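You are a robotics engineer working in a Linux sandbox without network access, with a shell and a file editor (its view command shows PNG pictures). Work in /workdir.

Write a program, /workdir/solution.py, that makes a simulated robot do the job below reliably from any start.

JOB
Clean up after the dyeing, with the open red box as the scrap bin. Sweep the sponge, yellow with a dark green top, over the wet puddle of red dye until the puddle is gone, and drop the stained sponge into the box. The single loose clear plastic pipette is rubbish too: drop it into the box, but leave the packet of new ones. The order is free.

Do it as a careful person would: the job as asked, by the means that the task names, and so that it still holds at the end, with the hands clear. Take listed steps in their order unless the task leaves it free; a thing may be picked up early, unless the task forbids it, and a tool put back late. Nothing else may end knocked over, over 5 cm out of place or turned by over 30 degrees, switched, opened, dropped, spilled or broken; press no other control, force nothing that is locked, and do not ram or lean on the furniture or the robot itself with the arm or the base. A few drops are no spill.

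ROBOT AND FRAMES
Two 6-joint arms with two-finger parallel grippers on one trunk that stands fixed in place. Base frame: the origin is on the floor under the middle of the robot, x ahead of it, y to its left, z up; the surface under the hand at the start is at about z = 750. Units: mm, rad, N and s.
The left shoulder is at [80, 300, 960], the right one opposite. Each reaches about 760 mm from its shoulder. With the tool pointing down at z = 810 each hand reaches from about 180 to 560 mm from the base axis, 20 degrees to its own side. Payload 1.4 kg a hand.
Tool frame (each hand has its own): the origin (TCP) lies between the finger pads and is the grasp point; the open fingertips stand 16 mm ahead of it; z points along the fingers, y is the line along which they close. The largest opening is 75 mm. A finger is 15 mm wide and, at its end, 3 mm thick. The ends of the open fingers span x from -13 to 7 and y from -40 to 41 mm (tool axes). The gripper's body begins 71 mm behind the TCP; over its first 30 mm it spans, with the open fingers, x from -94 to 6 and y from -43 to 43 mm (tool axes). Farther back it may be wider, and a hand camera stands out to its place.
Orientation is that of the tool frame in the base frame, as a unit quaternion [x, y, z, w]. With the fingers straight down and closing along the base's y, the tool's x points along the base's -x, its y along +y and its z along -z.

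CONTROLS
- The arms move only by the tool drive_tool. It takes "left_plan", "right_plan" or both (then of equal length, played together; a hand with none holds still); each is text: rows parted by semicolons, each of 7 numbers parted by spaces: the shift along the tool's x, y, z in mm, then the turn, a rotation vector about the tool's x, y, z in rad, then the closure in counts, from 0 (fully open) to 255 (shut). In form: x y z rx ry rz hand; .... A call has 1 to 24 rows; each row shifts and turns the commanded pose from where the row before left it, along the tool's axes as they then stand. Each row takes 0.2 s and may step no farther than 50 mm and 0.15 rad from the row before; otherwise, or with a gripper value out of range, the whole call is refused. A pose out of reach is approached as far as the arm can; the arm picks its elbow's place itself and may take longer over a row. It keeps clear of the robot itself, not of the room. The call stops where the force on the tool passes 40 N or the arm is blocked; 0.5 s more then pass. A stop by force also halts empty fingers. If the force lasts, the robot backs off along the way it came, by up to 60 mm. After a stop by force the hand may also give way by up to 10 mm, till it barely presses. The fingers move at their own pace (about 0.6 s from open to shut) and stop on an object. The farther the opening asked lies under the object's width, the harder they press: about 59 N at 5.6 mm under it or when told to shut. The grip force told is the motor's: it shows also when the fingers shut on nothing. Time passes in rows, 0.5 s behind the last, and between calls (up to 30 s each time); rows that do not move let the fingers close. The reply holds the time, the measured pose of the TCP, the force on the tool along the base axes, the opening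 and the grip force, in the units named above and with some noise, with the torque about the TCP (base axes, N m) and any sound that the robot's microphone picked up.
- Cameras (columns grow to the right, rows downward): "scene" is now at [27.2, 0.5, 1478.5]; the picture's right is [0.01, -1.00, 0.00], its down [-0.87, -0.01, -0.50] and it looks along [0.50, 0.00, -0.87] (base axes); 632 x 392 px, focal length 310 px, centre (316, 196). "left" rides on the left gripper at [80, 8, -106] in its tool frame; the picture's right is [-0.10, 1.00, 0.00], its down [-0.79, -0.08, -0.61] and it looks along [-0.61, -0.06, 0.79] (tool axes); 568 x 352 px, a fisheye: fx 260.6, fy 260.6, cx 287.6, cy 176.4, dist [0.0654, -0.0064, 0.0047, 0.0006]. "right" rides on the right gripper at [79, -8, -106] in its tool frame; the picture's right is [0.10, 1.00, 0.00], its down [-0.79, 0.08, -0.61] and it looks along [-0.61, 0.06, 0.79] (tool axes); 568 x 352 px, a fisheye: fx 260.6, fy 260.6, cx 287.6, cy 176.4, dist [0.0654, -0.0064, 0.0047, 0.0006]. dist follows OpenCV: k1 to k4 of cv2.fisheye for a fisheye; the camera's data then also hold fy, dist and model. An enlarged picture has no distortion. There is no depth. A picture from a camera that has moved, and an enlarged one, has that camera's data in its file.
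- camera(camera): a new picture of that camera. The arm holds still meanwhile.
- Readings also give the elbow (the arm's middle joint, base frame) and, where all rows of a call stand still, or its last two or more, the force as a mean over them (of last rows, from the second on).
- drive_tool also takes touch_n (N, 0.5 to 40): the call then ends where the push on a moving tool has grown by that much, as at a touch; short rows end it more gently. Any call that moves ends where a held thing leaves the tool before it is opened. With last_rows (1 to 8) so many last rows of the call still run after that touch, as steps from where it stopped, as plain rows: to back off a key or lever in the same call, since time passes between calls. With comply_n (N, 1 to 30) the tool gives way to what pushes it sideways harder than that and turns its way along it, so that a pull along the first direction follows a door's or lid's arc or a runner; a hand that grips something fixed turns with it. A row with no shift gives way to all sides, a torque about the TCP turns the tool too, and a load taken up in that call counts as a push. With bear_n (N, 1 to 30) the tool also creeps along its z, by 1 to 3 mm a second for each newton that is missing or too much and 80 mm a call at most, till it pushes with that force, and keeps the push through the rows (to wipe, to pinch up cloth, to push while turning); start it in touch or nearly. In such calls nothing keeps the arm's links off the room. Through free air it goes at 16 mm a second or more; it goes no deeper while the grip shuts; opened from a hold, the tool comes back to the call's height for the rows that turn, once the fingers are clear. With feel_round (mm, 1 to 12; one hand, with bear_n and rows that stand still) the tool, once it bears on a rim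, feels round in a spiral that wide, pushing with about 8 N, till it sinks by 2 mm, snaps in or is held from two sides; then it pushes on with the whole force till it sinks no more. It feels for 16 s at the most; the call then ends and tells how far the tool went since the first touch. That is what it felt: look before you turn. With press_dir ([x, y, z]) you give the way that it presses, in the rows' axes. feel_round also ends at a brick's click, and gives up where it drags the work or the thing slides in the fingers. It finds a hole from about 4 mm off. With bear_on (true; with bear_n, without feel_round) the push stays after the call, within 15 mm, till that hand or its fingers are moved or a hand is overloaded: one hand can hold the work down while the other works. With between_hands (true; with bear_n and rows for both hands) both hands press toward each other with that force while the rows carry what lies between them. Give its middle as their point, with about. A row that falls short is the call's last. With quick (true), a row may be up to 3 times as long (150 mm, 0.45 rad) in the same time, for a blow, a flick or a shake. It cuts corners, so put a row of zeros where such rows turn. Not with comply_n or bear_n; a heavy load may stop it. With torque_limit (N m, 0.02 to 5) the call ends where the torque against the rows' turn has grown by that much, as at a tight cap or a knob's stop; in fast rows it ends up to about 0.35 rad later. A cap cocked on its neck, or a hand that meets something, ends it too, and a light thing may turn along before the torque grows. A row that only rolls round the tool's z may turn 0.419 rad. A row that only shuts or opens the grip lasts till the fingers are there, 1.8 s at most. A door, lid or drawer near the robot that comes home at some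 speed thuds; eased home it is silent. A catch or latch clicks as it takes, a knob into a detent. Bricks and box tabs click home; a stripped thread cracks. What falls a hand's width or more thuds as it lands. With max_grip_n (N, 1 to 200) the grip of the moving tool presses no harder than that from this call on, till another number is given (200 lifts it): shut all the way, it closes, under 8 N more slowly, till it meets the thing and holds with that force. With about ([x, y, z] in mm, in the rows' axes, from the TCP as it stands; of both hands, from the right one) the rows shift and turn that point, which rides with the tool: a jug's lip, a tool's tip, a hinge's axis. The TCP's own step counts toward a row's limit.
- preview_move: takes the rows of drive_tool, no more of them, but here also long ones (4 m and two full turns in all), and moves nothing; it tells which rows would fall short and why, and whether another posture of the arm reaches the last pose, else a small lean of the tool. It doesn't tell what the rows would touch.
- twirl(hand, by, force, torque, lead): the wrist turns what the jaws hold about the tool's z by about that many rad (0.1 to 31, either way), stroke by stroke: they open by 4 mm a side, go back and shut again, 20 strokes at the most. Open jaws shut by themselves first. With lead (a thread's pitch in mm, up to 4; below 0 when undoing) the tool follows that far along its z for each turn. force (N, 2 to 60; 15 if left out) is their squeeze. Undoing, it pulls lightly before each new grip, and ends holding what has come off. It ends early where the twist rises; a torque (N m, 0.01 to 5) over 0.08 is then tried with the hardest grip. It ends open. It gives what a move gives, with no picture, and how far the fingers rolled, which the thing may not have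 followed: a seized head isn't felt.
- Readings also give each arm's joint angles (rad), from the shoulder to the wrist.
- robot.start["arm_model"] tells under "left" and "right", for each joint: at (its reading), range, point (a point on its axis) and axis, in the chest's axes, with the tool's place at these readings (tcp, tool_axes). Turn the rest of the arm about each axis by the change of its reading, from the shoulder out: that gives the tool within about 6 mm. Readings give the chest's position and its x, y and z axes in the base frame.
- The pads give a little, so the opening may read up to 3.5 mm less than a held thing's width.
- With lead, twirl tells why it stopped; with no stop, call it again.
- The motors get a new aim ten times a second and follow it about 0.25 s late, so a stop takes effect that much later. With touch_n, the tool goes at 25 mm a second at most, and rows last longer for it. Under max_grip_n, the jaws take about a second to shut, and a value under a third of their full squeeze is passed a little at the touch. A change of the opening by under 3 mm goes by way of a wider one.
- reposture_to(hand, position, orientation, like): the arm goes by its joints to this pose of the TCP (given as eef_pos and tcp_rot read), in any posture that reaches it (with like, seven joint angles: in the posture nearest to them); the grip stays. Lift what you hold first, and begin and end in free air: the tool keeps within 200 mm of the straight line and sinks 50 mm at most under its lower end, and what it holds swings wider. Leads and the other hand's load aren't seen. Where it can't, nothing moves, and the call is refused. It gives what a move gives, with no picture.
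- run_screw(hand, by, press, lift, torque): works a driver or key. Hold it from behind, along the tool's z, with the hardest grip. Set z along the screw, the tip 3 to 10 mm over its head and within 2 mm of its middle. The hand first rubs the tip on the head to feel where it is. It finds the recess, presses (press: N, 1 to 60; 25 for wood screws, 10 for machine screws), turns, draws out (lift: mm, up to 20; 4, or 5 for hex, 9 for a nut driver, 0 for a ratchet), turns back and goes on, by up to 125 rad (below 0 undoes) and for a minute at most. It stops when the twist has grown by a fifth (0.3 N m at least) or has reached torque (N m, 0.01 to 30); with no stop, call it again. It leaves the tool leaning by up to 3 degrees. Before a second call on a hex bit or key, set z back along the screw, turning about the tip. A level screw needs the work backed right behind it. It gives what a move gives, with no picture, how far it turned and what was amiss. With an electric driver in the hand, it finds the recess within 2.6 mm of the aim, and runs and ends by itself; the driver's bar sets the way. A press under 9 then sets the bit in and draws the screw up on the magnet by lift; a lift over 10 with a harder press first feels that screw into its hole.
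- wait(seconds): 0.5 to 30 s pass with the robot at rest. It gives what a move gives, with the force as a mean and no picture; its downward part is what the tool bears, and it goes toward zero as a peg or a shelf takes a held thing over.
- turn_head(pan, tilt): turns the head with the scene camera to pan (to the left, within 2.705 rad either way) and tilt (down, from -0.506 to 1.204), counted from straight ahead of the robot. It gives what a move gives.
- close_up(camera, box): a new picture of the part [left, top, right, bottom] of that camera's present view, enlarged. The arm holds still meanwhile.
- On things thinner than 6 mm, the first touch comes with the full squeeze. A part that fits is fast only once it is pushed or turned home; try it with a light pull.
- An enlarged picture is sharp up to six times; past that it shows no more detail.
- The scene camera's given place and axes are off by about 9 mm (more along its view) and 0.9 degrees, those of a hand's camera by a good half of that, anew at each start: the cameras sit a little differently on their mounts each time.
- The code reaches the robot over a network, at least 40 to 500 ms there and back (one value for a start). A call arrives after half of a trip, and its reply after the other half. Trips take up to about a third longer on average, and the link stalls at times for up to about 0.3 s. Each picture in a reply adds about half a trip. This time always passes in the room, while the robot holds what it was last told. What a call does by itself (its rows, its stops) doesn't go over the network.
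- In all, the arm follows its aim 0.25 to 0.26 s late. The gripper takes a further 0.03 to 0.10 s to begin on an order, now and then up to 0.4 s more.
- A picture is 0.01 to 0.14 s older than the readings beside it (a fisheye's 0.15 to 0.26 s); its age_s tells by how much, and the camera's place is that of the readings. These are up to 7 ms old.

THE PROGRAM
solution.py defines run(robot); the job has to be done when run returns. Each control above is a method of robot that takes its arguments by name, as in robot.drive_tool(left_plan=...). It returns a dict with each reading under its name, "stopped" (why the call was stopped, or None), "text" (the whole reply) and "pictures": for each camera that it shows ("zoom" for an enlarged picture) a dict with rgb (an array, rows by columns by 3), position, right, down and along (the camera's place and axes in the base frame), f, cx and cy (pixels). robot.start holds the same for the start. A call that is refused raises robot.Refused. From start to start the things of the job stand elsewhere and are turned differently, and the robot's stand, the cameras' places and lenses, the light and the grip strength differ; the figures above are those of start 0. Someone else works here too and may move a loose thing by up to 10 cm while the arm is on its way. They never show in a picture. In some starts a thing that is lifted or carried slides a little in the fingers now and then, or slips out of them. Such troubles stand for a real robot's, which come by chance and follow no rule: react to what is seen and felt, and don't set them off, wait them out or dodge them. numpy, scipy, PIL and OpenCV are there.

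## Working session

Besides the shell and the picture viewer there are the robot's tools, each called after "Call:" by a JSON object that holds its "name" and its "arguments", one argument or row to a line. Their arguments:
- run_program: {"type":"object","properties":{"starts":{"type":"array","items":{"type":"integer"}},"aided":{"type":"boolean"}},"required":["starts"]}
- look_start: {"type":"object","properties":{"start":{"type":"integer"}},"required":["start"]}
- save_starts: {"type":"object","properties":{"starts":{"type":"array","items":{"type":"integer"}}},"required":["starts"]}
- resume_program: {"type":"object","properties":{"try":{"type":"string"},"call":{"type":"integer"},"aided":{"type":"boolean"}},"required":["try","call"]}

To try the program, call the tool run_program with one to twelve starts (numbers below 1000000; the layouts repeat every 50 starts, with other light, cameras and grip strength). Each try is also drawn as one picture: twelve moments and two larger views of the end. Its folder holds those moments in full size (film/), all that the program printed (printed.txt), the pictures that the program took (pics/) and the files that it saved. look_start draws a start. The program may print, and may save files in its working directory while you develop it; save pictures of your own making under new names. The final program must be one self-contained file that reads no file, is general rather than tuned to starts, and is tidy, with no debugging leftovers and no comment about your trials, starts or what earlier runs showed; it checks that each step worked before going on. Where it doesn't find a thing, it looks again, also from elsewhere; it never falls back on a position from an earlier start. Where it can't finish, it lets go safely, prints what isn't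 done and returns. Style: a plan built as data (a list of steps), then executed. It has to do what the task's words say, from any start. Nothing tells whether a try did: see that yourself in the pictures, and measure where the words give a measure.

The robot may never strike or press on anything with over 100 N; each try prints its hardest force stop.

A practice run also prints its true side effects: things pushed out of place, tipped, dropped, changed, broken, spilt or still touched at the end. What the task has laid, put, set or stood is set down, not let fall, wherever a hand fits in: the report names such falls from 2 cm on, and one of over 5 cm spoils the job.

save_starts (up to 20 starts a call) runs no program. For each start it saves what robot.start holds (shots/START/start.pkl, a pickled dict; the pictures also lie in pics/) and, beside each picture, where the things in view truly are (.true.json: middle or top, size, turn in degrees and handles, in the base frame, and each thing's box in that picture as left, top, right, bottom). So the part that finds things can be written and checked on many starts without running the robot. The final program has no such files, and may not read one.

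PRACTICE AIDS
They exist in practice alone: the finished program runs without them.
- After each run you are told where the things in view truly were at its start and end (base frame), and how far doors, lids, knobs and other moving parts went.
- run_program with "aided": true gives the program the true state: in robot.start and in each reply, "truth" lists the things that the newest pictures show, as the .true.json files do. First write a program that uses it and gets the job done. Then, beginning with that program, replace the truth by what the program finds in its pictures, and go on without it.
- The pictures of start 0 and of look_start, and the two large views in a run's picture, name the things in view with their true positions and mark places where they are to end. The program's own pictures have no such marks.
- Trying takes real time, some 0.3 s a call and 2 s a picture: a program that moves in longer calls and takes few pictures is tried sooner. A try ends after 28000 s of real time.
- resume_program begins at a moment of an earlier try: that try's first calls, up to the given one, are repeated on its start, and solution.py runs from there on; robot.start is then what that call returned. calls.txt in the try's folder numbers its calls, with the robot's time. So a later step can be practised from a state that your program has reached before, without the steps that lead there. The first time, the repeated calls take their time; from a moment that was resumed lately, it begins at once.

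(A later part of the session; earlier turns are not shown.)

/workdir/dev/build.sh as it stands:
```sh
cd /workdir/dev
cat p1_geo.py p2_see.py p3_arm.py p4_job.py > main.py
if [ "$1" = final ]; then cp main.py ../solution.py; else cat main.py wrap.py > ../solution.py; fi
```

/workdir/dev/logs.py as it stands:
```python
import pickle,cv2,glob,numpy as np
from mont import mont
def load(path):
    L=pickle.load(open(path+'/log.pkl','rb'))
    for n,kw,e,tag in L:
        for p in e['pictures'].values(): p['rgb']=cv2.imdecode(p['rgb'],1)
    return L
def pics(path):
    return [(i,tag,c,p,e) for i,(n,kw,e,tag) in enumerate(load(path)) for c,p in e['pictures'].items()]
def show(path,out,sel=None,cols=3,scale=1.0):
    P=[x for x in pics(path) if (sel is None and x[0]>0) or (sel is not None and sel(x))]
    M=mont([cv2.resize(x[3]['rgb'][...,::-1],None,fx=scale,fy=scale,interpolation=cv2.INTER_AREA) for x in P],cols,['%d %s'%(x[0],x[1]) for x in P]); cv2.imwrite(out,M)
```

```bash
cd /workdir; cat dev/p4_job.py
```

```text
# ---------------------------------------------------------------- choosing poses

PIPETTE_OPENING = 27.0                       # the fingers' opening around the pipette
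GRIP = 18.0
STROKE, LANE = 48.0, 12.0                    # half a wiping stroke, and how far the strokes lie apart
# Where along the pipette it may be pinched, and what each place costs: only the bulb gives a hold to carry it by.
PINCHES = {BULB: 0.0, 25.0: 28.0, 45.0: 28.0, 57.0: 34.0, 68.0: 56.0}

# A pose of the tool; for a grasp also its forward lean, what it costs, and where along the pipette it is.
Choice = namedtuple('Choice', 'position rotation pitch cost along', defaults=(0.0, 0.0, 0.0))
# What a hand holds: its kind, its outline in tool axes, and the pose at which it was picked up.
Load = namedtuple('Load', 'kind points grasp')
# How a thing is let go: the fingers' opening, the margin wanted inside the box, and what makes a good fall.
Kind = namedtuple('Kind', 'name opening margin fall_cost')


def lacking(value, wanted):
    return np.maximum(wanted - value, 0)


def cheapest(choices):
    return min(filter(None, choices), key=lambda choice: choice.cost, default=None)


def plan_grasp(hand, spot, yaw, opening, obstacles, best_pitch, keep):
    """The best pose with the fingertips at spot and the hand facing along yaw or against it, or None.

    keep is an earlier choice whose rotation is to be kept if it can be.
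    """
    yaw, pitch, roll = grid([yaw, yaw + np.pi], np.radians(range(0, 39, 3)), np.radians(span(27, 3))).T
    rotations = tool_rotation(yaw, pitch, roll)
    positions = spot - rotations @ TIP
    slack = np.minimum(*(hand.arm.slack(positions + UP * lift, rotations) for lift in (0, 60)))
    clearance, reached = np.zeros(len(yaw)), slack > 4
    points = placed(hand_shape(opening), positions[reached], rotations[reached])
    clearance[reached] = np.minimum(obstacles.clearance(points), obstacles.clearance(points + 22 * UP))
    cost = (35 * abs(pitch - best_pitch) + 45 * abs(roll) + 300 * roll ** 2
            + 10 * abs(wrapped(yaw - hand.arm.bearing(spot)))
            + 0.6 * lacking(slack, 25) + 0.7 * lacking(clearance, 28) + 4 * lacking(clearance, 14))
    if keep:
        cost += 40 * Rotation.from_matrix(keep.rotation.T @ rotations).magnitude()
    best = np.argmin(np.where(clearance > 7, cost, np.inf))
    return Choice(positions[best], rotations[best], pitch[best], cost[best]) if clearance[best] > 7 else None


def sponge_grasp(hand, sponge, obstacles, keep=None):
    spot = np.r_[sponge.place[:2], TABLE + sponge.size[2] - 19]
    return plan_grasp(hand, spot, sponge.yaw, WIDE_OPEN, obstacles, 0.35, keep)


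def pinch_spot(pipette, along):
    return np.r_[pipette.place[:2], TABLE + 1] + along * heading(pipette.yaw)


def pipette_line(pipette):
    return pipette.place + np.outer(np.linspace(-PIPETTE_HALF, PIPETTE_HALF, 17), heading(pipette.yaw))


def pipette_grasp(hand, pipette, along, obstacles, best_pitch, keep=None):
    grasp = plan_grasp(hand, pinch_spot(pipette, along), pipette.yaw, PIPETTE_OPENING, obstacles, best_pitch, keep)
    return grasp and grasp._replace(along=along, cost=grasp.cost + PINCHES[along])


def plan_swing(pipette, grasp, obstacles):
    """The turn about its pinch that a pipette needs, if any, before it can be taken by the bulb and lifted."""
    bodies = [np.vstack([pipette_line(pipette) + UP * height for height in range(10, 100, 6)]),
              placed(hand_shape(10), grasp.position, grasp.rotation)]
    if grasp.along != BULB:
        facing = tool_rotation(pipette.yaw, 0.2)
        bodies.append(placed(hand_shape(PIPETTE_OPENING + 12), pinch_spot(pipette, BULB) - facing @ TIP, facing))
    pivot, turns = pinch_spot(pipette, grasp.along), span(0.7, 0.1)
    cramped = sum(lacking(obstacles.clearance(placed(body - pivot, pivot, turned(turns))), 16) for body in bodies)
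    return turns[np.argmin(cramped + 12 * abs(turns))]


def pipette_fall_cost(points):
    """For pipettes in the box's axes: best is one that goes in bulb first and has a diagonal to topple along."""
    line = points[:, -1] - points[:, 0]
    toward = line[:, :2] / np.linalg.norm(line[:, :2], axis=1, keepdims=True)
    run = ((BOX_HALF - np.sign(toward) * points[:, 0, :2]) / np.maximum(abs(toward), 1e-6)).min(1)
    return 0.5 * (lacking(run, 140) + lacking(line[:, 2], 100) + lacking(140, line[:, 2]))


def sponge_fall_cost(points):
    """For sponges in the box's axes: best is one that lies level."""
    return 0.2 * np.ptp(points[..., 2], axis=1)


PIPETTE = Kind('pipette', 40.0, 28.0, pipette_fall_cost)
SPONGE = Kind('sponge', 72.0, 17.0, sponge_fall_cost)


def pipette_load(pipette, grasp):
    return Load(PIPETTE, (pipette_line(pipette)[::4] - grasp.position) @ grasp.rotation, grasp)


def sponge_load(sponge, grasp):
    corners = grid(*[[-half, half] for half in sponge.size / 2]) @ turned(sponge.yaw).T + sponge.place
    return Load(SPONGE, (corners - grasp.position) @ grasp.rotation, grasp)


def plan_drop(hand, load, box, least_margin):
    """The best pose from which to let the load fall into the box, or None.

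    The load's lower end is at the rim or under it, and at least least_margin inside the walls.
    Higher parts may be nearer to the walls, since they follow it in.
    """
    angles = np.radians(grid(-np.arange(0, 81, 5), span(36, 9), span(63, 9)))
    rotations = turned(hand.arm.bearing(box.place)) @ Rotation.from_euler('YXZ', angles).as_matrix() @ FINGERS_DOWN
    outline = load.points @ np.swapaxes(turned(-box.yaw) @ rotations, 1, 2)
    bottom = outline[..., 2:].min(1, keepdims=True)
    leeway = 0.2 * (outline[..., 2:] - bottom)
    low, high = (outline[..., :2] + leeway).min(1), (outline[..., :2] - leeway).max(1)
    shifts = grid(span(30, 6), span(30, 6), [12, 0, -12, -26, -40])
    margins = (BOX_HALF - 2 - (high - low)[:, None] / 2 - abs(shifts[:, :2])).min(-1)
    turn, shift = np.nonzero(margins >= least_margin)
    origins, rotations = shifts[shift] - np.c_[(low + high) / 2, bottom[:, 0]][turn], rotations[turn]
    positions = origins @ turned(box.yaw).T + np.r_[box.place[:2], RIM]
    slack = np.minimum(*(hand.arm.slack(positions + UP * lift, rotations) for lift in (0, 25 - shifts[shift, 2:])))
    cost = (load.kind.fall_cost(outline[turn] + origins[:, None]) + 2 * lacking(margins[turn, shift], load.kind.margin)
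            + lacking(slack, 22) + 0.25 * shifts[shift, 2] + 15 * abs(rotations[:, 2, 1]) + 10 * rotations[:, 2, 2])
    order = np.flatnonzero(slack > 5)
    order = order[np.argsort(cost[order])]
    shape = hand_shape(load.kind.opening)
    for first in range(0, len(order), 500):
        batch = order[first:first + 500]
        points = placed(shape, positions[batch], rotations[batch])
        beside = (abs((points - box.place) @ turned(box.yaw))[..., :2] > BOX_HALF).any(-1)
        clear = batch[(box_clearance(box, points) > 16) & ~(beside & (points[..., 2] < RIM - 15)).any(1)]
        if len(clear):
            return Choice(positions[clear[0]], rotations[clear[0]])
    return None


def plan_wipe(hand, spot, obstacles):
    """The pose with the sponge flat over this spot from which strokes to both sides are free."""
    turn, ahead, aside = grid(np.radians(span(100, 10)), span(16, 8), span(24, 12)).T
    yaws = hand.arm.bearing(spot) + turn
    rotations = tool_rotation(yaws, hand.load.grasp.pitch)
    outline = hand.load.points @ np.swapaxes(rotations, 1, 2)
    middles = spot - np.c_[outline.mean(1)[:, :2], outline.min(1)[:, 2]]
    middles += ahead[:, None] * heading(yaws) + aside[:, None] * rotations[..., 1]
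    slack, clearance = [], []
    for along, across in grid([-LANE, LANE], [-STROKE, 0, STROKE]):
        ends = middles + along * heading(yaws) + across * rotations[..., 1]
        slack.append(hand.arm.slack(ends, rotations))
        clearance.append(obstacles.clearance(placed(hand.shape(), ends, rotations)))
    slack, clearance = np.min(slack, 0), np.min(clearance, 0)
    cost = 10 * abs(turn) + abs(ahead) + 0.7 * abs(aside) + 0.6 * lacking(slack, 30) + 2 * lacking(clearance, 30)
    best = np.argmin(np.where(slack > -10, cost, np.inf))
    if slack[best] <= -10:
        raise Trouble('the puddle is out of reach')
    return Choice(middles[best], rotations[best])


def plan_set_down(giver, taker, picture, obstacles):
    """Where giver can lay the pipette on bare wood so that taker can pick it up by the bulb, or None."""
    area, step = (270, 760, -330, 130), 2.0
    view, _ = top_view(picture, area, TABLE, step)
    bare = cv2.morphologyEx((colours(view)['wood'] > 0.5).astype(np.uint8), cv2.MORPH_CLOSE, np.ones((2, 2)))
    room = cv2.distanceTransform(np.pad(bare, 1), cv2.DIST_L2, 3)[1:-1, 1:-1] * step
    x, y, yaw, tilt = grid(np.arange(300, 620, 12), np.arange(-240, 100, 12), np.radians(span(110, 10)), [0, 0.1, 0.2]).T
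    bulbs = np.c_[x, y, np.full(len(x), TABLE + 1)]
    along = np.linspace(-PIPETTE_HALF, PIPETTE_HALF, 12) - BULB
    cells = (bulbs[:, None] + along[:, None] * heading(yaw)[:, None] - [area[0], area[2], 0])[..., 1::-1] / step + 0.5
    free = (np.vstack([sample(room, part) for part in np.array_split(cells, 4)]) - 14 * (along < 30)).min(1)
    backward = giver.load.points[-1, 0] > giver.load.points[0, 0]
    rotations = tool_rotation(yaw + np.pi * backward, giver.load.grasp.pitch + (-tilt if backward else tilt))
    positions = bulbs - rotations @ TIP
    theirs = tool_rotation(yaw, np.clip((taker.arm.distance(bulbs) - 430) / 260, 0.1, 0.5))
    slack = np.minimum(giver.arm.slack(positions + 40 * UP, rotations), taker.arm.slack(bulbs - theirs @ TIP + 60 * UP, theirs))
    cost = 2 * lacking(free, 35) + lacking(slack, 25) + 8 * abs(yaw) + 100 * tilt + 0.15 * lacking(-taker.arm.distance(bulbs), -470)
    hopeful = np.flatnonzero((free > 12) & (slack > 8))
    hopeful = hopeful[np.argsort(cost[hopeful])[:600]]
    for facing in (rotations[hopeful], theirs[hopeful]):
        clearance = obstacles.clearance(placed(hand_shape(PIPETTE.opening), bulbs[hopeful] - facing @ TIP, facing))
        cost[hopeful] += np.where(clearance > 15, lacking(clearance, 35), np.inf)
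    return cheapest(Choice(positions[i], rotations[i], cost=cost[i]) for i in hopeful if np.isfinite(cost[i]))


# ---------------------------------------------------------------- the job

class Job:
    """The hands, the head camera, what is known of the table, and the steps that clean it."""

    HEAD_POSES = [(0.0, 0.95), (-0.3, 0.85), (0.3, 1.05)]
    BIN_AREA = (270.0, 900.0, -380.0, 130.0)
    PIPETTE_AREAS = [(300.0, 760.0, 0.0, 460.0), (270.0, 730.0, -340.0, 160.0), (500.0, 900.0, -380.0, 220.0)]

    def __init__(self, robot):
        self.robot = robot
        self.left, self.right = self.hands = Hand(robot, 'left'), Hand(robot, 'right')
        self.gains = wood_gains(robot.start['pictures']['scene']['rgb'])
        self.head, self.frame = None, None
        self.offset = np.zeros(3)            # from where the head camera sees things to where the hands find them
        self.box = self.pot = self.puddle = None
        self.sponge_used = False

    # looking

    def turn_head(self, head):
        if head != self.head:
            self.robot.turn_head(pan=head[0], tilt=head[1])
            self.head, self.frame = head, take_picture(self.robot, 'scene', self.gains)

    def view(self, area, height=0.0):
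        """An enlarged head picture of this part of the table."""
        corners = grid(area[:2], area[2:], [TABLE, TABLE + height])
        picture = take_close_up(self.robot, 'scene', self.gains, self.frame, corners)
        return dict(picture, position=picture['position'] + self.offset)

    def clear_view(self):
        for hand in self.hands:
            hand.park()

    def search(self, name, find):
        """Look for something with the hands out of the way, if need be from several head poses."""
        self.clear_view()
        for head in self.HEAD_POSES:
            self.turn_head(head)
            found = find()
            if found:
                return found
        raise Trouble('the %s is not to be seen' % name)

    def trim(self, shift):
        """Shift all that the head camera sees, so that it agrees with what a hand has found."""
        shift = shift * [1, 1, 0]
        self.offset = self.offset + shift
        self.box, self.pot, self.puddle = (thing and thing._replace(place=thing.place + shift)
                                           for thing in (self.box, self.pot, self.puddle))

    def close_in(self, name, from_head, from_hand):
        """Find a thing with the head camera and then with a hand's, and trim the head camera by the difference.

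        A large difference may be a moved thing, so it counts only if the head sees the thing in the same place again.
        """
        before = None
        for _ in range(3):
            self.locate_box()
            seen = self.search(name, from_head)
            hand, grasp, found = from_hand(seen)
            if apart(found, seen) < 24 or before and apart(seen, before) < 5:
                self.trim(found.place - seen.place)
                return hand, grasp, found
            before = seen
        raise Trouble('the %s does not stay put' % name)

    def obstacles(self):
        return Obstacles(self.box, self.pot)

    def locate_box(self):
        self.box = self.search('box', lambda: find_box(self.view(self.BIN_AREA, BOX_HEIGHT)))

    def box_is_in_place(self):
        """Look at the box again past the arms."""
        seen = find_box(self.view(around(self.box.place, 190), BOX_HEIGHT))
        return bool(seen and apart(seen, self.box) < 10
                    and abs(wrapped(seen.yaw - self.box.yaw, np.pi / 2)) < 0.15)

    def loose_sponge(self):
        for area in (self.BIN_AREA, WORK_AREA):
            picture = self.view(area)
            sponge = find_sponge(picture, WORK_AREA)
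            if sponge and not behind_box(picture, self.box, sponge.place[None, None]).all():
                return sponge
        return None

    def loose_pipette(self):
        """The pipette, unless it is in the box. The pot is looked for along with it, since it may hide a part."""
        for area in self.PIPETTE_AREAS:
            picture = self.view(area, 60)
            self.pot = find_pot(picture, area) or self.pot
            bodies = [box_corners(self.box), *(pot_outlines(self.pot) if self.pot else [])]
            rough = find_pipette(picture, area, 0.55, bodies)
            if rough:
                near = around(rough.place, 105)
                pipette = find_pipette(self.view(near), near, 0.68, bodies, rough.yaw + span(0.2, 0.04))
                if pipette:
                    return pipette
        return None

    def pipette_under(self, hand, expected, along):
        return find_pipette(hand.look(), around(expected.place, 135), 0.48, [box_corners(self.box), *hand.finger_outlines()],
                            expected.yaw + span(0.2, 0.04), along)

    # handling

    def holder(self, kind):
        return next((hand for hand in self.hands if hand.holds() and hand.load.kind is kind), None)

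    def hover(self, hand, grasp, name, find):
        """Look for a thing with the hand's camera from above its grasp, if need be from several heights."""
        if not grasp:
            raise Trouble('the %s is out of reach' % name)
        for attempt, back in enumerate((70, 110, 90)):
            position = grasp.position + 25 * UP - back * grasp.rotation[:, 2]
            if not attempt:
                hand.travel(position, grasp.rotation)
                hand.fingers(WIDE_OPEN)
            hand.move(position, grasp.rotation, tolerance=5)
            found = find()
            if found:
                return hand, grasp, found
        raise Trouble('the %s is not where it was' % name)

    def grip(self, hand, load, gaps):
        opening = hand.opening
        hand.fingers(0.0, max_grip_n=GRIP)
        if not gaps[0] < hand.gap < gaps[1]:
            gap = hand.gap
            hand.fingers(opening)
            raise Trouble('the fingers shut to %.0f mm, not on the %s' % (gap, load.kind.name))
        hand.load = load

    def lift(self, hand):
        name = hand.load.kind.name
        hand.rise()
        if not hand.holds():
            raise Trouble('the %s did not come up with the hand' % name)
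        return hand

    def hover_over_sponge(self, sponge):
        hand = self.right
        return self.hover(hand, sponge_grasp(hand, sponge, self.obstacles()), 'sponge',
                          lambda: find_sponge(hand.look(), around(sponge.place, 130)))

    def pick_sponge(self):
        """Grip the sponge across its width, once a look from just above shows the hand to be over it."""
        hand, grasp, sponge = self.close_in('sponge', self.loose_sponge, self.hover_over_sponge)
        for _ in range(5):
            aim, before, grasp = sponge, grasp, sponge_grasp(hand, sponge, self.obstacles(), grasp)
            if not grasp:
                raise Trouble('the sponge is out of reach')
            if np.linalg.norm(grasp.position - before.position) > 35:
                hand.travel(grasp.position, grasp.rotation)
            hand.move(grasp.position + 42 * UP, grasp.rotation, tolerance=3)
            sponge = find_sponge(hand.look(), around(aim.place, 130))
            if not sponge:
                raise Trouble('the sponge is not where it was')
            if apart(sponge, aim) < 5 and abs(wrapped(sponge.yaw - aim.yaw, np.pi)) < 0.12:
                hand.move(grasp.position + sponge.place - aim.place, grasp.rotation, tolerance=3, stride=10)
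                self.grip(hand, sponge_load(aim, grasp), (10, 68))
                return self.lift(hand)
        raise Trouble('the hand does not come to rest over the sponge')

    def pipette_taker(self, pipette):
        """The hand and grasp for the pipette; best is one from which it gets to the box without changing hands."""
        obstacles, options = self.obstacles(), []
        for hand in self.hands:
            grasp = cheapest(pipette_grasp(hand, pipette, along, obstacles, 0.1) for along in PINCHES)
            if grasp and grasp.along == BULB and not plan_drop(hand, pipette_load(pipette, grasp), self.box, 22):
                grasp = pipette_grasp(hand, pipette, BULB, obstacles, 0.45)
                grasp = grasp._replace(cost=grasp.cost + 40)
            options.append((hand, grasp))
        return min(options, key=lambda option: option[1].cost if option[1] else np.inf)

    def hover_over_pipette(self, pipette):
        hand, grasp = self.pipette_taker(pipette)
        return self.hover(hand, grasp, 'pipette', lambda: self.pipette_under(hand, pipette, grasp.along))

    def straddle_pipette(self):
        """Set the fingertips down on both sides of the pipette, once a look from just above shows them to be over it."""
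        hand, grasp, pipette = self.close_in('pipette', self.loose_pipette, self.hover_over_pipette)
        hand.fingers(PIPETTE_OPENING)
        for _ in range(5):
            aim, grasp = pipette, pipette_grasp(hand, pipette, grasp.along, self.obstacles(), grasp.pitch, grasp)
            if not grasp:
                raise Trouble('the pipette is out of reach')
            hand.move(grasp.position + 22 * UP, grasp.rotation, tolerance=2.5, stride=15)
            pipette = self.pipette_under(hand, aim, grasp.along)
            if not pipette or apart(pipette, aim) > 14:
                raise Trouble('the pipette is not where it was')
            self.trim(pipette.place - aim.place)
            miss = abs((pinch_spot(pipette, grasp.along) - hand.tip()) @ turned(aim.yaw))
            if miss[0] < 6 and miss[1] < 3.2 and abs(wrapped(pipette.yaw - aim.yaw)) < 0.1:
                hand.move(hand.position - 14 * UP, grasp.rotation, tolerance=15, stride=6)
                hand.touch_down(2)
                return hand, grasp._replace(position=grasp.position + pipette.place - aim.place), pipette
        raise Trouble('the hand does not come to rest over the pipette')

    def pick_pipette(self):
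        """Lift the pipette by its bulb. If the pot is in the way of that, first swing it out by the part that is free."""
        for _ in range(4):
            hand, grasp, pipette = self.straddle_pipette()
            if grasp.along == BULB:
                self.grip(hand, pipette_load(pipette, grasp), (7, 15))
            else:
                hand.fingers(13.0)
                hand.touch_down(2)
                hand.fingers(0.0, max_grip_n=GRIP)
            hand.swing(plan_swing(pipette, grasp, self.obstacles()))
            if hand.load:
                return self.lift(hand)
            hand.let_go(18.0)
        raise Trouble('the pipette does not come clear of the pot')

    def set_down(self, hand, place):
        hand.travel(place.position, place.rotation)
        hand.move(place.position + 25 * UP, place.rotation, tolerance=4)
        hand.move(place.position + 8 * UP, place.rotation, tolerance=15, stride=6)
        hand.touch_down(2)
        hand.let_go(hand.load.kind.opening)

    def hand_over(self, hand):
        """Lay the pipette where the other hand can take it. False if there is no room for that."""
        self.locate_box()
        other = self.right if hand is self.left else self.left
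        place = plan_set_down(hand, other, self.view(self.BIN_AREA), self.obstacles())
        if place:
            self.set_down(hand, place)
        return place is not None

    def drop_in_box(self, hand, margins):
        """Lower the load into the box and let go. False if this hand cannot get it there."""
        name = hand.load.kind.name
        for _ in range(4):
            drop = next(filter(None, (plan_drop(hand, hand.load, self.box, margin) for margin in margins)), None)
            if not drop:
                return False
            hand.travel(drop.position, drop.rotation)
            hand.move(*hand.raised(drop.position, drop.rotation), tolerance=5)
            if self.box_is_in_place():
                break
            before = self.box
            self.locate_box()
            if apart(self.box, before) < 4:
                hand.travel(drop.position, drop.rotation)
                hand.move(*hand.raised(drop.position, drop.rotation), tolerance=5)
                break
        else:
            raise Trouble('the box does not stay put')
        hand.move(drop.position, drop.rotation, tolerance=5, stride=10)
        if not hand.holds():
            raise Trouble('the %s slipped out on the way to the box' % name)
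        hand.let_go(hand.load.kind.opening)
        return True

    def rub(self, hand, spot):
        """Sweep the sponge to and fro over this spot, bearing lightly on the table."""
        flat = plan_wipe(hand, spot, self.obstacles())
        hand.travel(flat.position, flat.rotation)
        hand.move(flat.position + 15 * UP, flat.rotation, tolerance=4)
        hand.touch_down(3)
        self.sponge_used = True
        across = flat.rotation[:, 1]
        along = np.cross(across, UP)
        strain = np.zeros(3)                 # by how much the hand's aim has run ahead of the hand
        for lane in (0, LANE, -LANE, 0):
            here = np.r_[flat.position[:2], hand.position[2]]
            ends = [here + lane * along + side * STROKE * across for side in (1, -1, 1, -1, 0)]
            hand.follow([(end, hand.rotation) for end in ends], stride=20, **hand.bearing_down(4))
            strain += (ends[-1] - hand.position) * [1, 1, 0]
            if not hand.holds():
                raise Trouble('the sponge slipped out while wiping')
        hand.follow([(hand.position - strain + 70 * UP, flat.rotation)])

    # steps

    def get_ready(self):
        """Move the hands out of the view, and find out how their cameras sit."""
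        self.turn_head(self.HEAD_POSES[0])
        for hand in self.hands:
            pictures = [balanced(self.robot.start['pictures'][hand.side], hand.gains)]
            hand.park()
            for turn in (0.4, -0.8, 0.0):
                if hand.camera_shift is None:
                    pictures.append(hand.look())
                    hand.camera_shift = camera_shift(pictures, hand.position, hand.rotation, hand.gap)
                if hand.camera_shift is None:
                    hand.move(hand.position, turned(turn) @ hand.rotation)
        self.locate_box()

    def bin_pipette(self):
        """Bring the pipette to the box, by way of the table if the hand that has it cannot reach."""
        for _ in range(2):
            hand = self.holder(PIPETTE) or self.pick_pipette()
            if self.drop_in_box(hand, (22,) if hand is self.left else (22, 14, 8)):
                break
            if not self.hand_over(hand) and self.drop_in_box(hand, (14, 8)):
                break
        else:
            raise Trouble('neither hand gets the pipette to the box')
        self.locate_box()
        if self.loose_pipette():
            raise Trouble('the pipette lies outside the box')

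    def wipe_puddle(self):
        """Wipe until the wood looks clean and a further round changes nothing."""
        if not self.puddle:
            self.puddle = self.search('puddle', lambda: find_puddle(self.view(self.BIN_AREA), self.box))
        hand = self.holder(SPONGE) or self.pick_sponge()
        puddle = self.puddle
        aim, before = puddle.place, None
        for _ in range(6):
            if not self.box_is_in_place():
                self.locate_box()
            self.rub(hand, aim)
            stain = self.search('wiped spot', lambda: find_stain(self.view(around(puddle.place, 100)), puddle, self.box))
            if before and stain.strength < 0.06 and (before.map - stain.map).max() < 0.012:
                return
            aim, before = (puddle.place + stain.place) / 2, stain
        raise Trouble('some dye is left on the table')

    def bin_sponge(self):
        if not self.drop_in_box(self.holder(SPONGE) or self.pick_sponge(), (12, 6, 0)):
            raise Trouble('the box is out of reach')
        self.clear_view()
        if self.loose_sponge():
            raise Trouble('the sponge lies outside the box')

    def stand_clear(self):
        """Put back whatever is still held, and move the hands away."""
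        for hand in self.hands:
            if hand.holds():
                self.set_down(hand, hand.load.grasp)
        self.clear_view()


# A step is tried so many times, provided that the job has what it needs by then.
Step = namedtuple('Step', 'goal action tries needs')

PLAN = [
    Step('find the box', Job.get_ready, tries=2, needs=[]),
    Step('drop the pipette into the box', Job.bin_pipette, tries=6, needs=['box']),
    Step('move the hands clear', Job.stand_clear, tries=2, needs=[]),
    Step('wipe up the puddle', Job.wipe_puddle, tries=6, needs=['box']),
    Step('drop the sponge into the box', Job.bin_sponge, tries=6, needs=['box', 'sponge_used']),
    Step('move the hands clear', Job.stand_clear, tries=2, needs=[]),
]


def carry_out(job, step):
    if not all(getattr(job, need) for need in step.needs):
        return False
    for _ in range(step.tries):
        try:
            step.action(job)
            return True
        except (Trouble, job.robot.Refused) as trouble:
            print('%s: %s' % (step.goal, trouble))
    return False


def run(robot):
    job = Job(robot)
    for step in PLAN:
        print('%s: %s' % (step.goal, 'done' if carry_out(job, step) else 'NOT DONE'))
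```

```bash
cd /workdir; cat dev/wrap.py dev/ev.py dev/tr.py; ls runs
```

```text
# ---- development wrapper ----
import pickle as _pk, sys as _sys, time as _time
_TRACE = []; _last = None
def _who():
    f, names = _sys._getframe(2), []
    while f:
        if isinstance(f.f_locals.get('self'), Job) and not f.f_code.co_name.startswith('<'): names.append(f.f_code.co_name)
        f = f.f_back
    return '/'.join(names[::-1][1:] or names)
def _restart(robot):
    d = _pk.load(open('/workdir/shots/%s/start.pkl' % open('/workdir/dev/resume.txt').read().strip(), 'rb'))
    d.update({k: v for k, v in robot.drive_tool(left_plan='0 0 0 0 0 0 0', right_plan='0 0 0 0 0 0 0').items() if k != 'pictures'}); return d
class _Spy:
    def __init__(s, robot):
        s._r = robot; s.start = robot.start if 'arm_model' in robot.start and len(robot.start.get('pictures', {})) == 3 else _restart(robot); s.Refused = robot.Refused; s.log = []; s.t = 0
        s._add('start', {}, s.start, '')
    def _add(s, n, kw, r, tag):
        e = {k: v for k, v in r.items() if k != 'pictures'}
        e['pictures'] = {c: {k: (v if k != 'rgb' else cv2.imencode('.png', np.ascontiguousarray(v))[1]) for k, v in p.items()} for c, p in r.get('pictures', {}).items()}
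        s.log.append((n, kw, e, tag)); s.t = r.get('time', s.t)
        if r.get('stopped'): _note('STOP ' + r['stopped'])
    def __getattr__(s, n):
        f = getattr(s._r, n)
        def g(**kw):
            r = f(**kw); s._add(n, kw, r, _who()); return r
        return g
def _fmt(v):
    if isinstance(v, Thing): return '%s yaw %.0f s %.3f %s' % (v.place.round(1), np.degrees(v.yaw), v.score, np.round(v.size, 1) if v.size is not None else '')
    if isinstance(v, Stain):
        global _last
        d = (_last - v.map).max() if _last is not None and _last.shape == v.map.shape else -1; _last = v.map
        return '%s strength %.3f mean %.3f change %.3f' % (v.place.round(0), v.strength, v.map.mean(), d)
    if isinstance(v, Choice): return '%s ypr%s cost %.0f along %.0f' % (v.position.round(0), np.round(Rotation.from_matrix(v.rotation @ FINGERS_DOWN).as_euler('ZXY', degrees=True)[[0, 2, 1]] * [1, -1, 1]), v.cost, v.along)
    return str(np.round(v, 1)) if isinstance(v, np.ndarray) else str(v)
def _note(t): _TRACE.append('%d t%.0f %s' % (len(_spy.log) - 1, _spy.t, t))
_lg = Hand.let_go
def _let_go(h, o):
    if not h.load: _note('SWUNG at %s gap %.1f' % (h.position.round(0), h.gap)); return _lg(h, o)
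    _note('LET GO %s at %s gap %.1f planned pts %s' % (h.load.kind.name, h.position.round(0), h.gap, placed(h.load.points, h.position, h.rotation).mean(0).round(0)))
    if 'truth' in _spy.start:
        r = _spy.camera(camera=h.side); r2 = _spy.camera(camera='scene')
        T = {t['name']: t for t in r['truth'] + r2['truth']}
        _note('   truth ' + ' '.join('%s %s' % (n, T[n]['centre']) for n in (h.load.kind.name, 'gift box') if n in T))
    _lg(h, o)
Hand.let_go = _let_go
def _traced(name, f):
    def g(*a, **k):
        v = f(*a, **k); _note('%s %s' % (name, _fmt(v))); return v
    return g
for _n in [n for n in list(globals()) if n.startswith(('find_', 'plan_')) and n != 'plan_grasp' or n in ('camera_shift', 'sponge_grasp')]: globals()[_n] = _traced(_n, globals()[_n])
_pg = Job.grip
def _grip(s, hand, load, gaps):
    _note('GRIP %s %s at %s' % (hand.side, _fmt(load.grasp), hand.position.round(0))); _pg(s, hand, load, gaps); _note('   gap %.1f' % hand.gap)
Job.grip = _grip
_pt = Job.pipette_taker
def _taker(s, p):
    h, g = _pt(s, p); _note('TAKER %s %s' % (h.side, _fmt(g))); return h, g
Job.pipette_taker = _taker
_print = print
def print(*a): _print(*a); _note('PRINT ' + ' '.join(map(str, a)))
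_run = run
def run(robot):
    global _spy
    _spy = _Spy(robot)
    import os
    if os.path.exists('/workdir/dev/short'): del PLAN[2:]
    try: _run(_spy)
    finally:
        _pk.dump(_spy.log, open('log.pkl', 'wb')); open('trace.txt', 'w').write('\n'.join(_TRACE) + '\n')
import sys,glob
from logs import *
from main import *
V=[]
for run in sorted(glob.glob('../runs/%s_*'%sys.argv[1]),key=lambda r:int(r.split('start')[1])):
    L=load(run); last={}; ev=[]
    for i,(n,kw,e,tag) in enumerate(L):
        for t in e.get('truth',[]):
            if t['name'] in ('pipette','sponge','gift box'):
                v=np.array(t['centre']); o=last.get(t['name']); last[t['name']]=v
                if o is not None and np.linalg.norm(v-o)>(3 if t['name']=='gift box' else 9) and (t['name']=='gift box' or max(v[2],o[2])<(763 if t['name']=='pipette' else 770)): ev.append('%d:%s%s@%s'%(i,t['name'][:3],(v-o)[:2].astype(int),tag.split('/')[-1][:8]))
    tr=open(run+'/trace.txt').read().splitlines()
    st=[l.split('strength')[1].split()[0] for l in tr if 'strength' in l]
    print(run.split('/')[-1],'stain',*st,'|',*ev,'|',*[l.split(': ')[-1] for l in tr if ('PRINT' in l and not l.endswith(': done')) or 'STOP' in l],'swings',sum('SWUNG' in l for l in tr),'relay',sum('plan_set_down' in l for l in tr))
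    a=[e['pictures']['zoom'] for n,kw,e,tag in L if n=='close_up']; 
    w=[i for i,l in enumerate(tr) if 'find_puddle [' in l]
    c=np.array(tr[w[0]].split('[')[1].split(']')[0].split(),float); g=wood_gains(L[0][2]['pictures']['scene']['rgb'])
    k=[int(l.split()[0]) for l in tr if 'strength' in l][-1]
    ims=[top_view(balanced(L[j][2]['pictures']['zoom'],g),around(c,75),TABLE,1.0)[0][::-1,::-1,::-1] for j in (int(tr[w[0]].split()[0]),k)]
    im=np.clip(np.vstack(ims),0,255).astype(np.uint8).copy(); cv2.putText(im,run.split('start')[1],(2,14),0,0.5,(255,255,255)); V.append(im)
cv2.imwrite('../out/m.png',np.hstack(V))
import sys
from logs import *
path='../runs/'+sys.argv[1]; a,b=int(sys.argv[2]),int(sys.argv[3])
L=load(path); last={}; notes={}
for l in open(path+'/trace.txt'):
    notes.setdefault(int(l.split()[0]),[]).append(l.split(' ',2)[2].strip())
for i,(n,kw,e,tag) in enumerate(L):
    ch=[]
    for t in e.get('truth',[]):
        if t['name'] in ('pipette','sponge','gift box','melting pot','place mat'):
            v=np.r_[t['centre'],t.get('yaw',0) or 0]
            if t['name'] in last and abs(v-last[t['name']]).max()>2.5 and not (v[2]>790 and last[t['name']][2]>790 and t['name']!='gift box'): ch.append('%s->%s'%(t['name'],v.astype(int)))
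            if t['name'] not in last or abs(v-last[t['name']]).max()>2.5: last[t['name']]=v
    if not a<=i<=b: continue
    s=''
    if n=='drive_tool':
        side='left' if 'left_plan' in kw else 'right'
        s='%s%s g%.0f F%s r%d'%(side[0].upper(),np.round(e[side+'_eef_pos']).astype(int),e[side+'_finger_gap'],np.round(e[side+'_contact_force']).astype(int),len(kw[side+'_plan'].split(';')))
    N=[x for x in notes.get(i,[]) if not x.startswith(('plan_grasp None','camera_shift'))]
    if len(sys.argv)>4 and not ch and not N: continue
    print(i,n[:5],tag.split('/')[-1][:12],s,*ch,'|',' | '.join(x[:75] for x in N))
003_start0
004_start0
005_start12
005_start13
005_start2
005_start20
005_start22
005_start9
006_start0
007_start0
008_start0
008_start9
009_start1
009_start12
009_start33
009_start9
012_start10
012_start13
012_start22
012_start29
012_start5
012_start9
013_start9
014_start9
015_start9
016_start13
017_start10
018_start10
019_start51
019_start56
019_start62
019_start66
019_start70
019_start72
019_start79
019_start83
```

```bash
cd /workdir; sh dev/build.sh; ls dev/short 2>/dev/null
```

```text
(no output)
```

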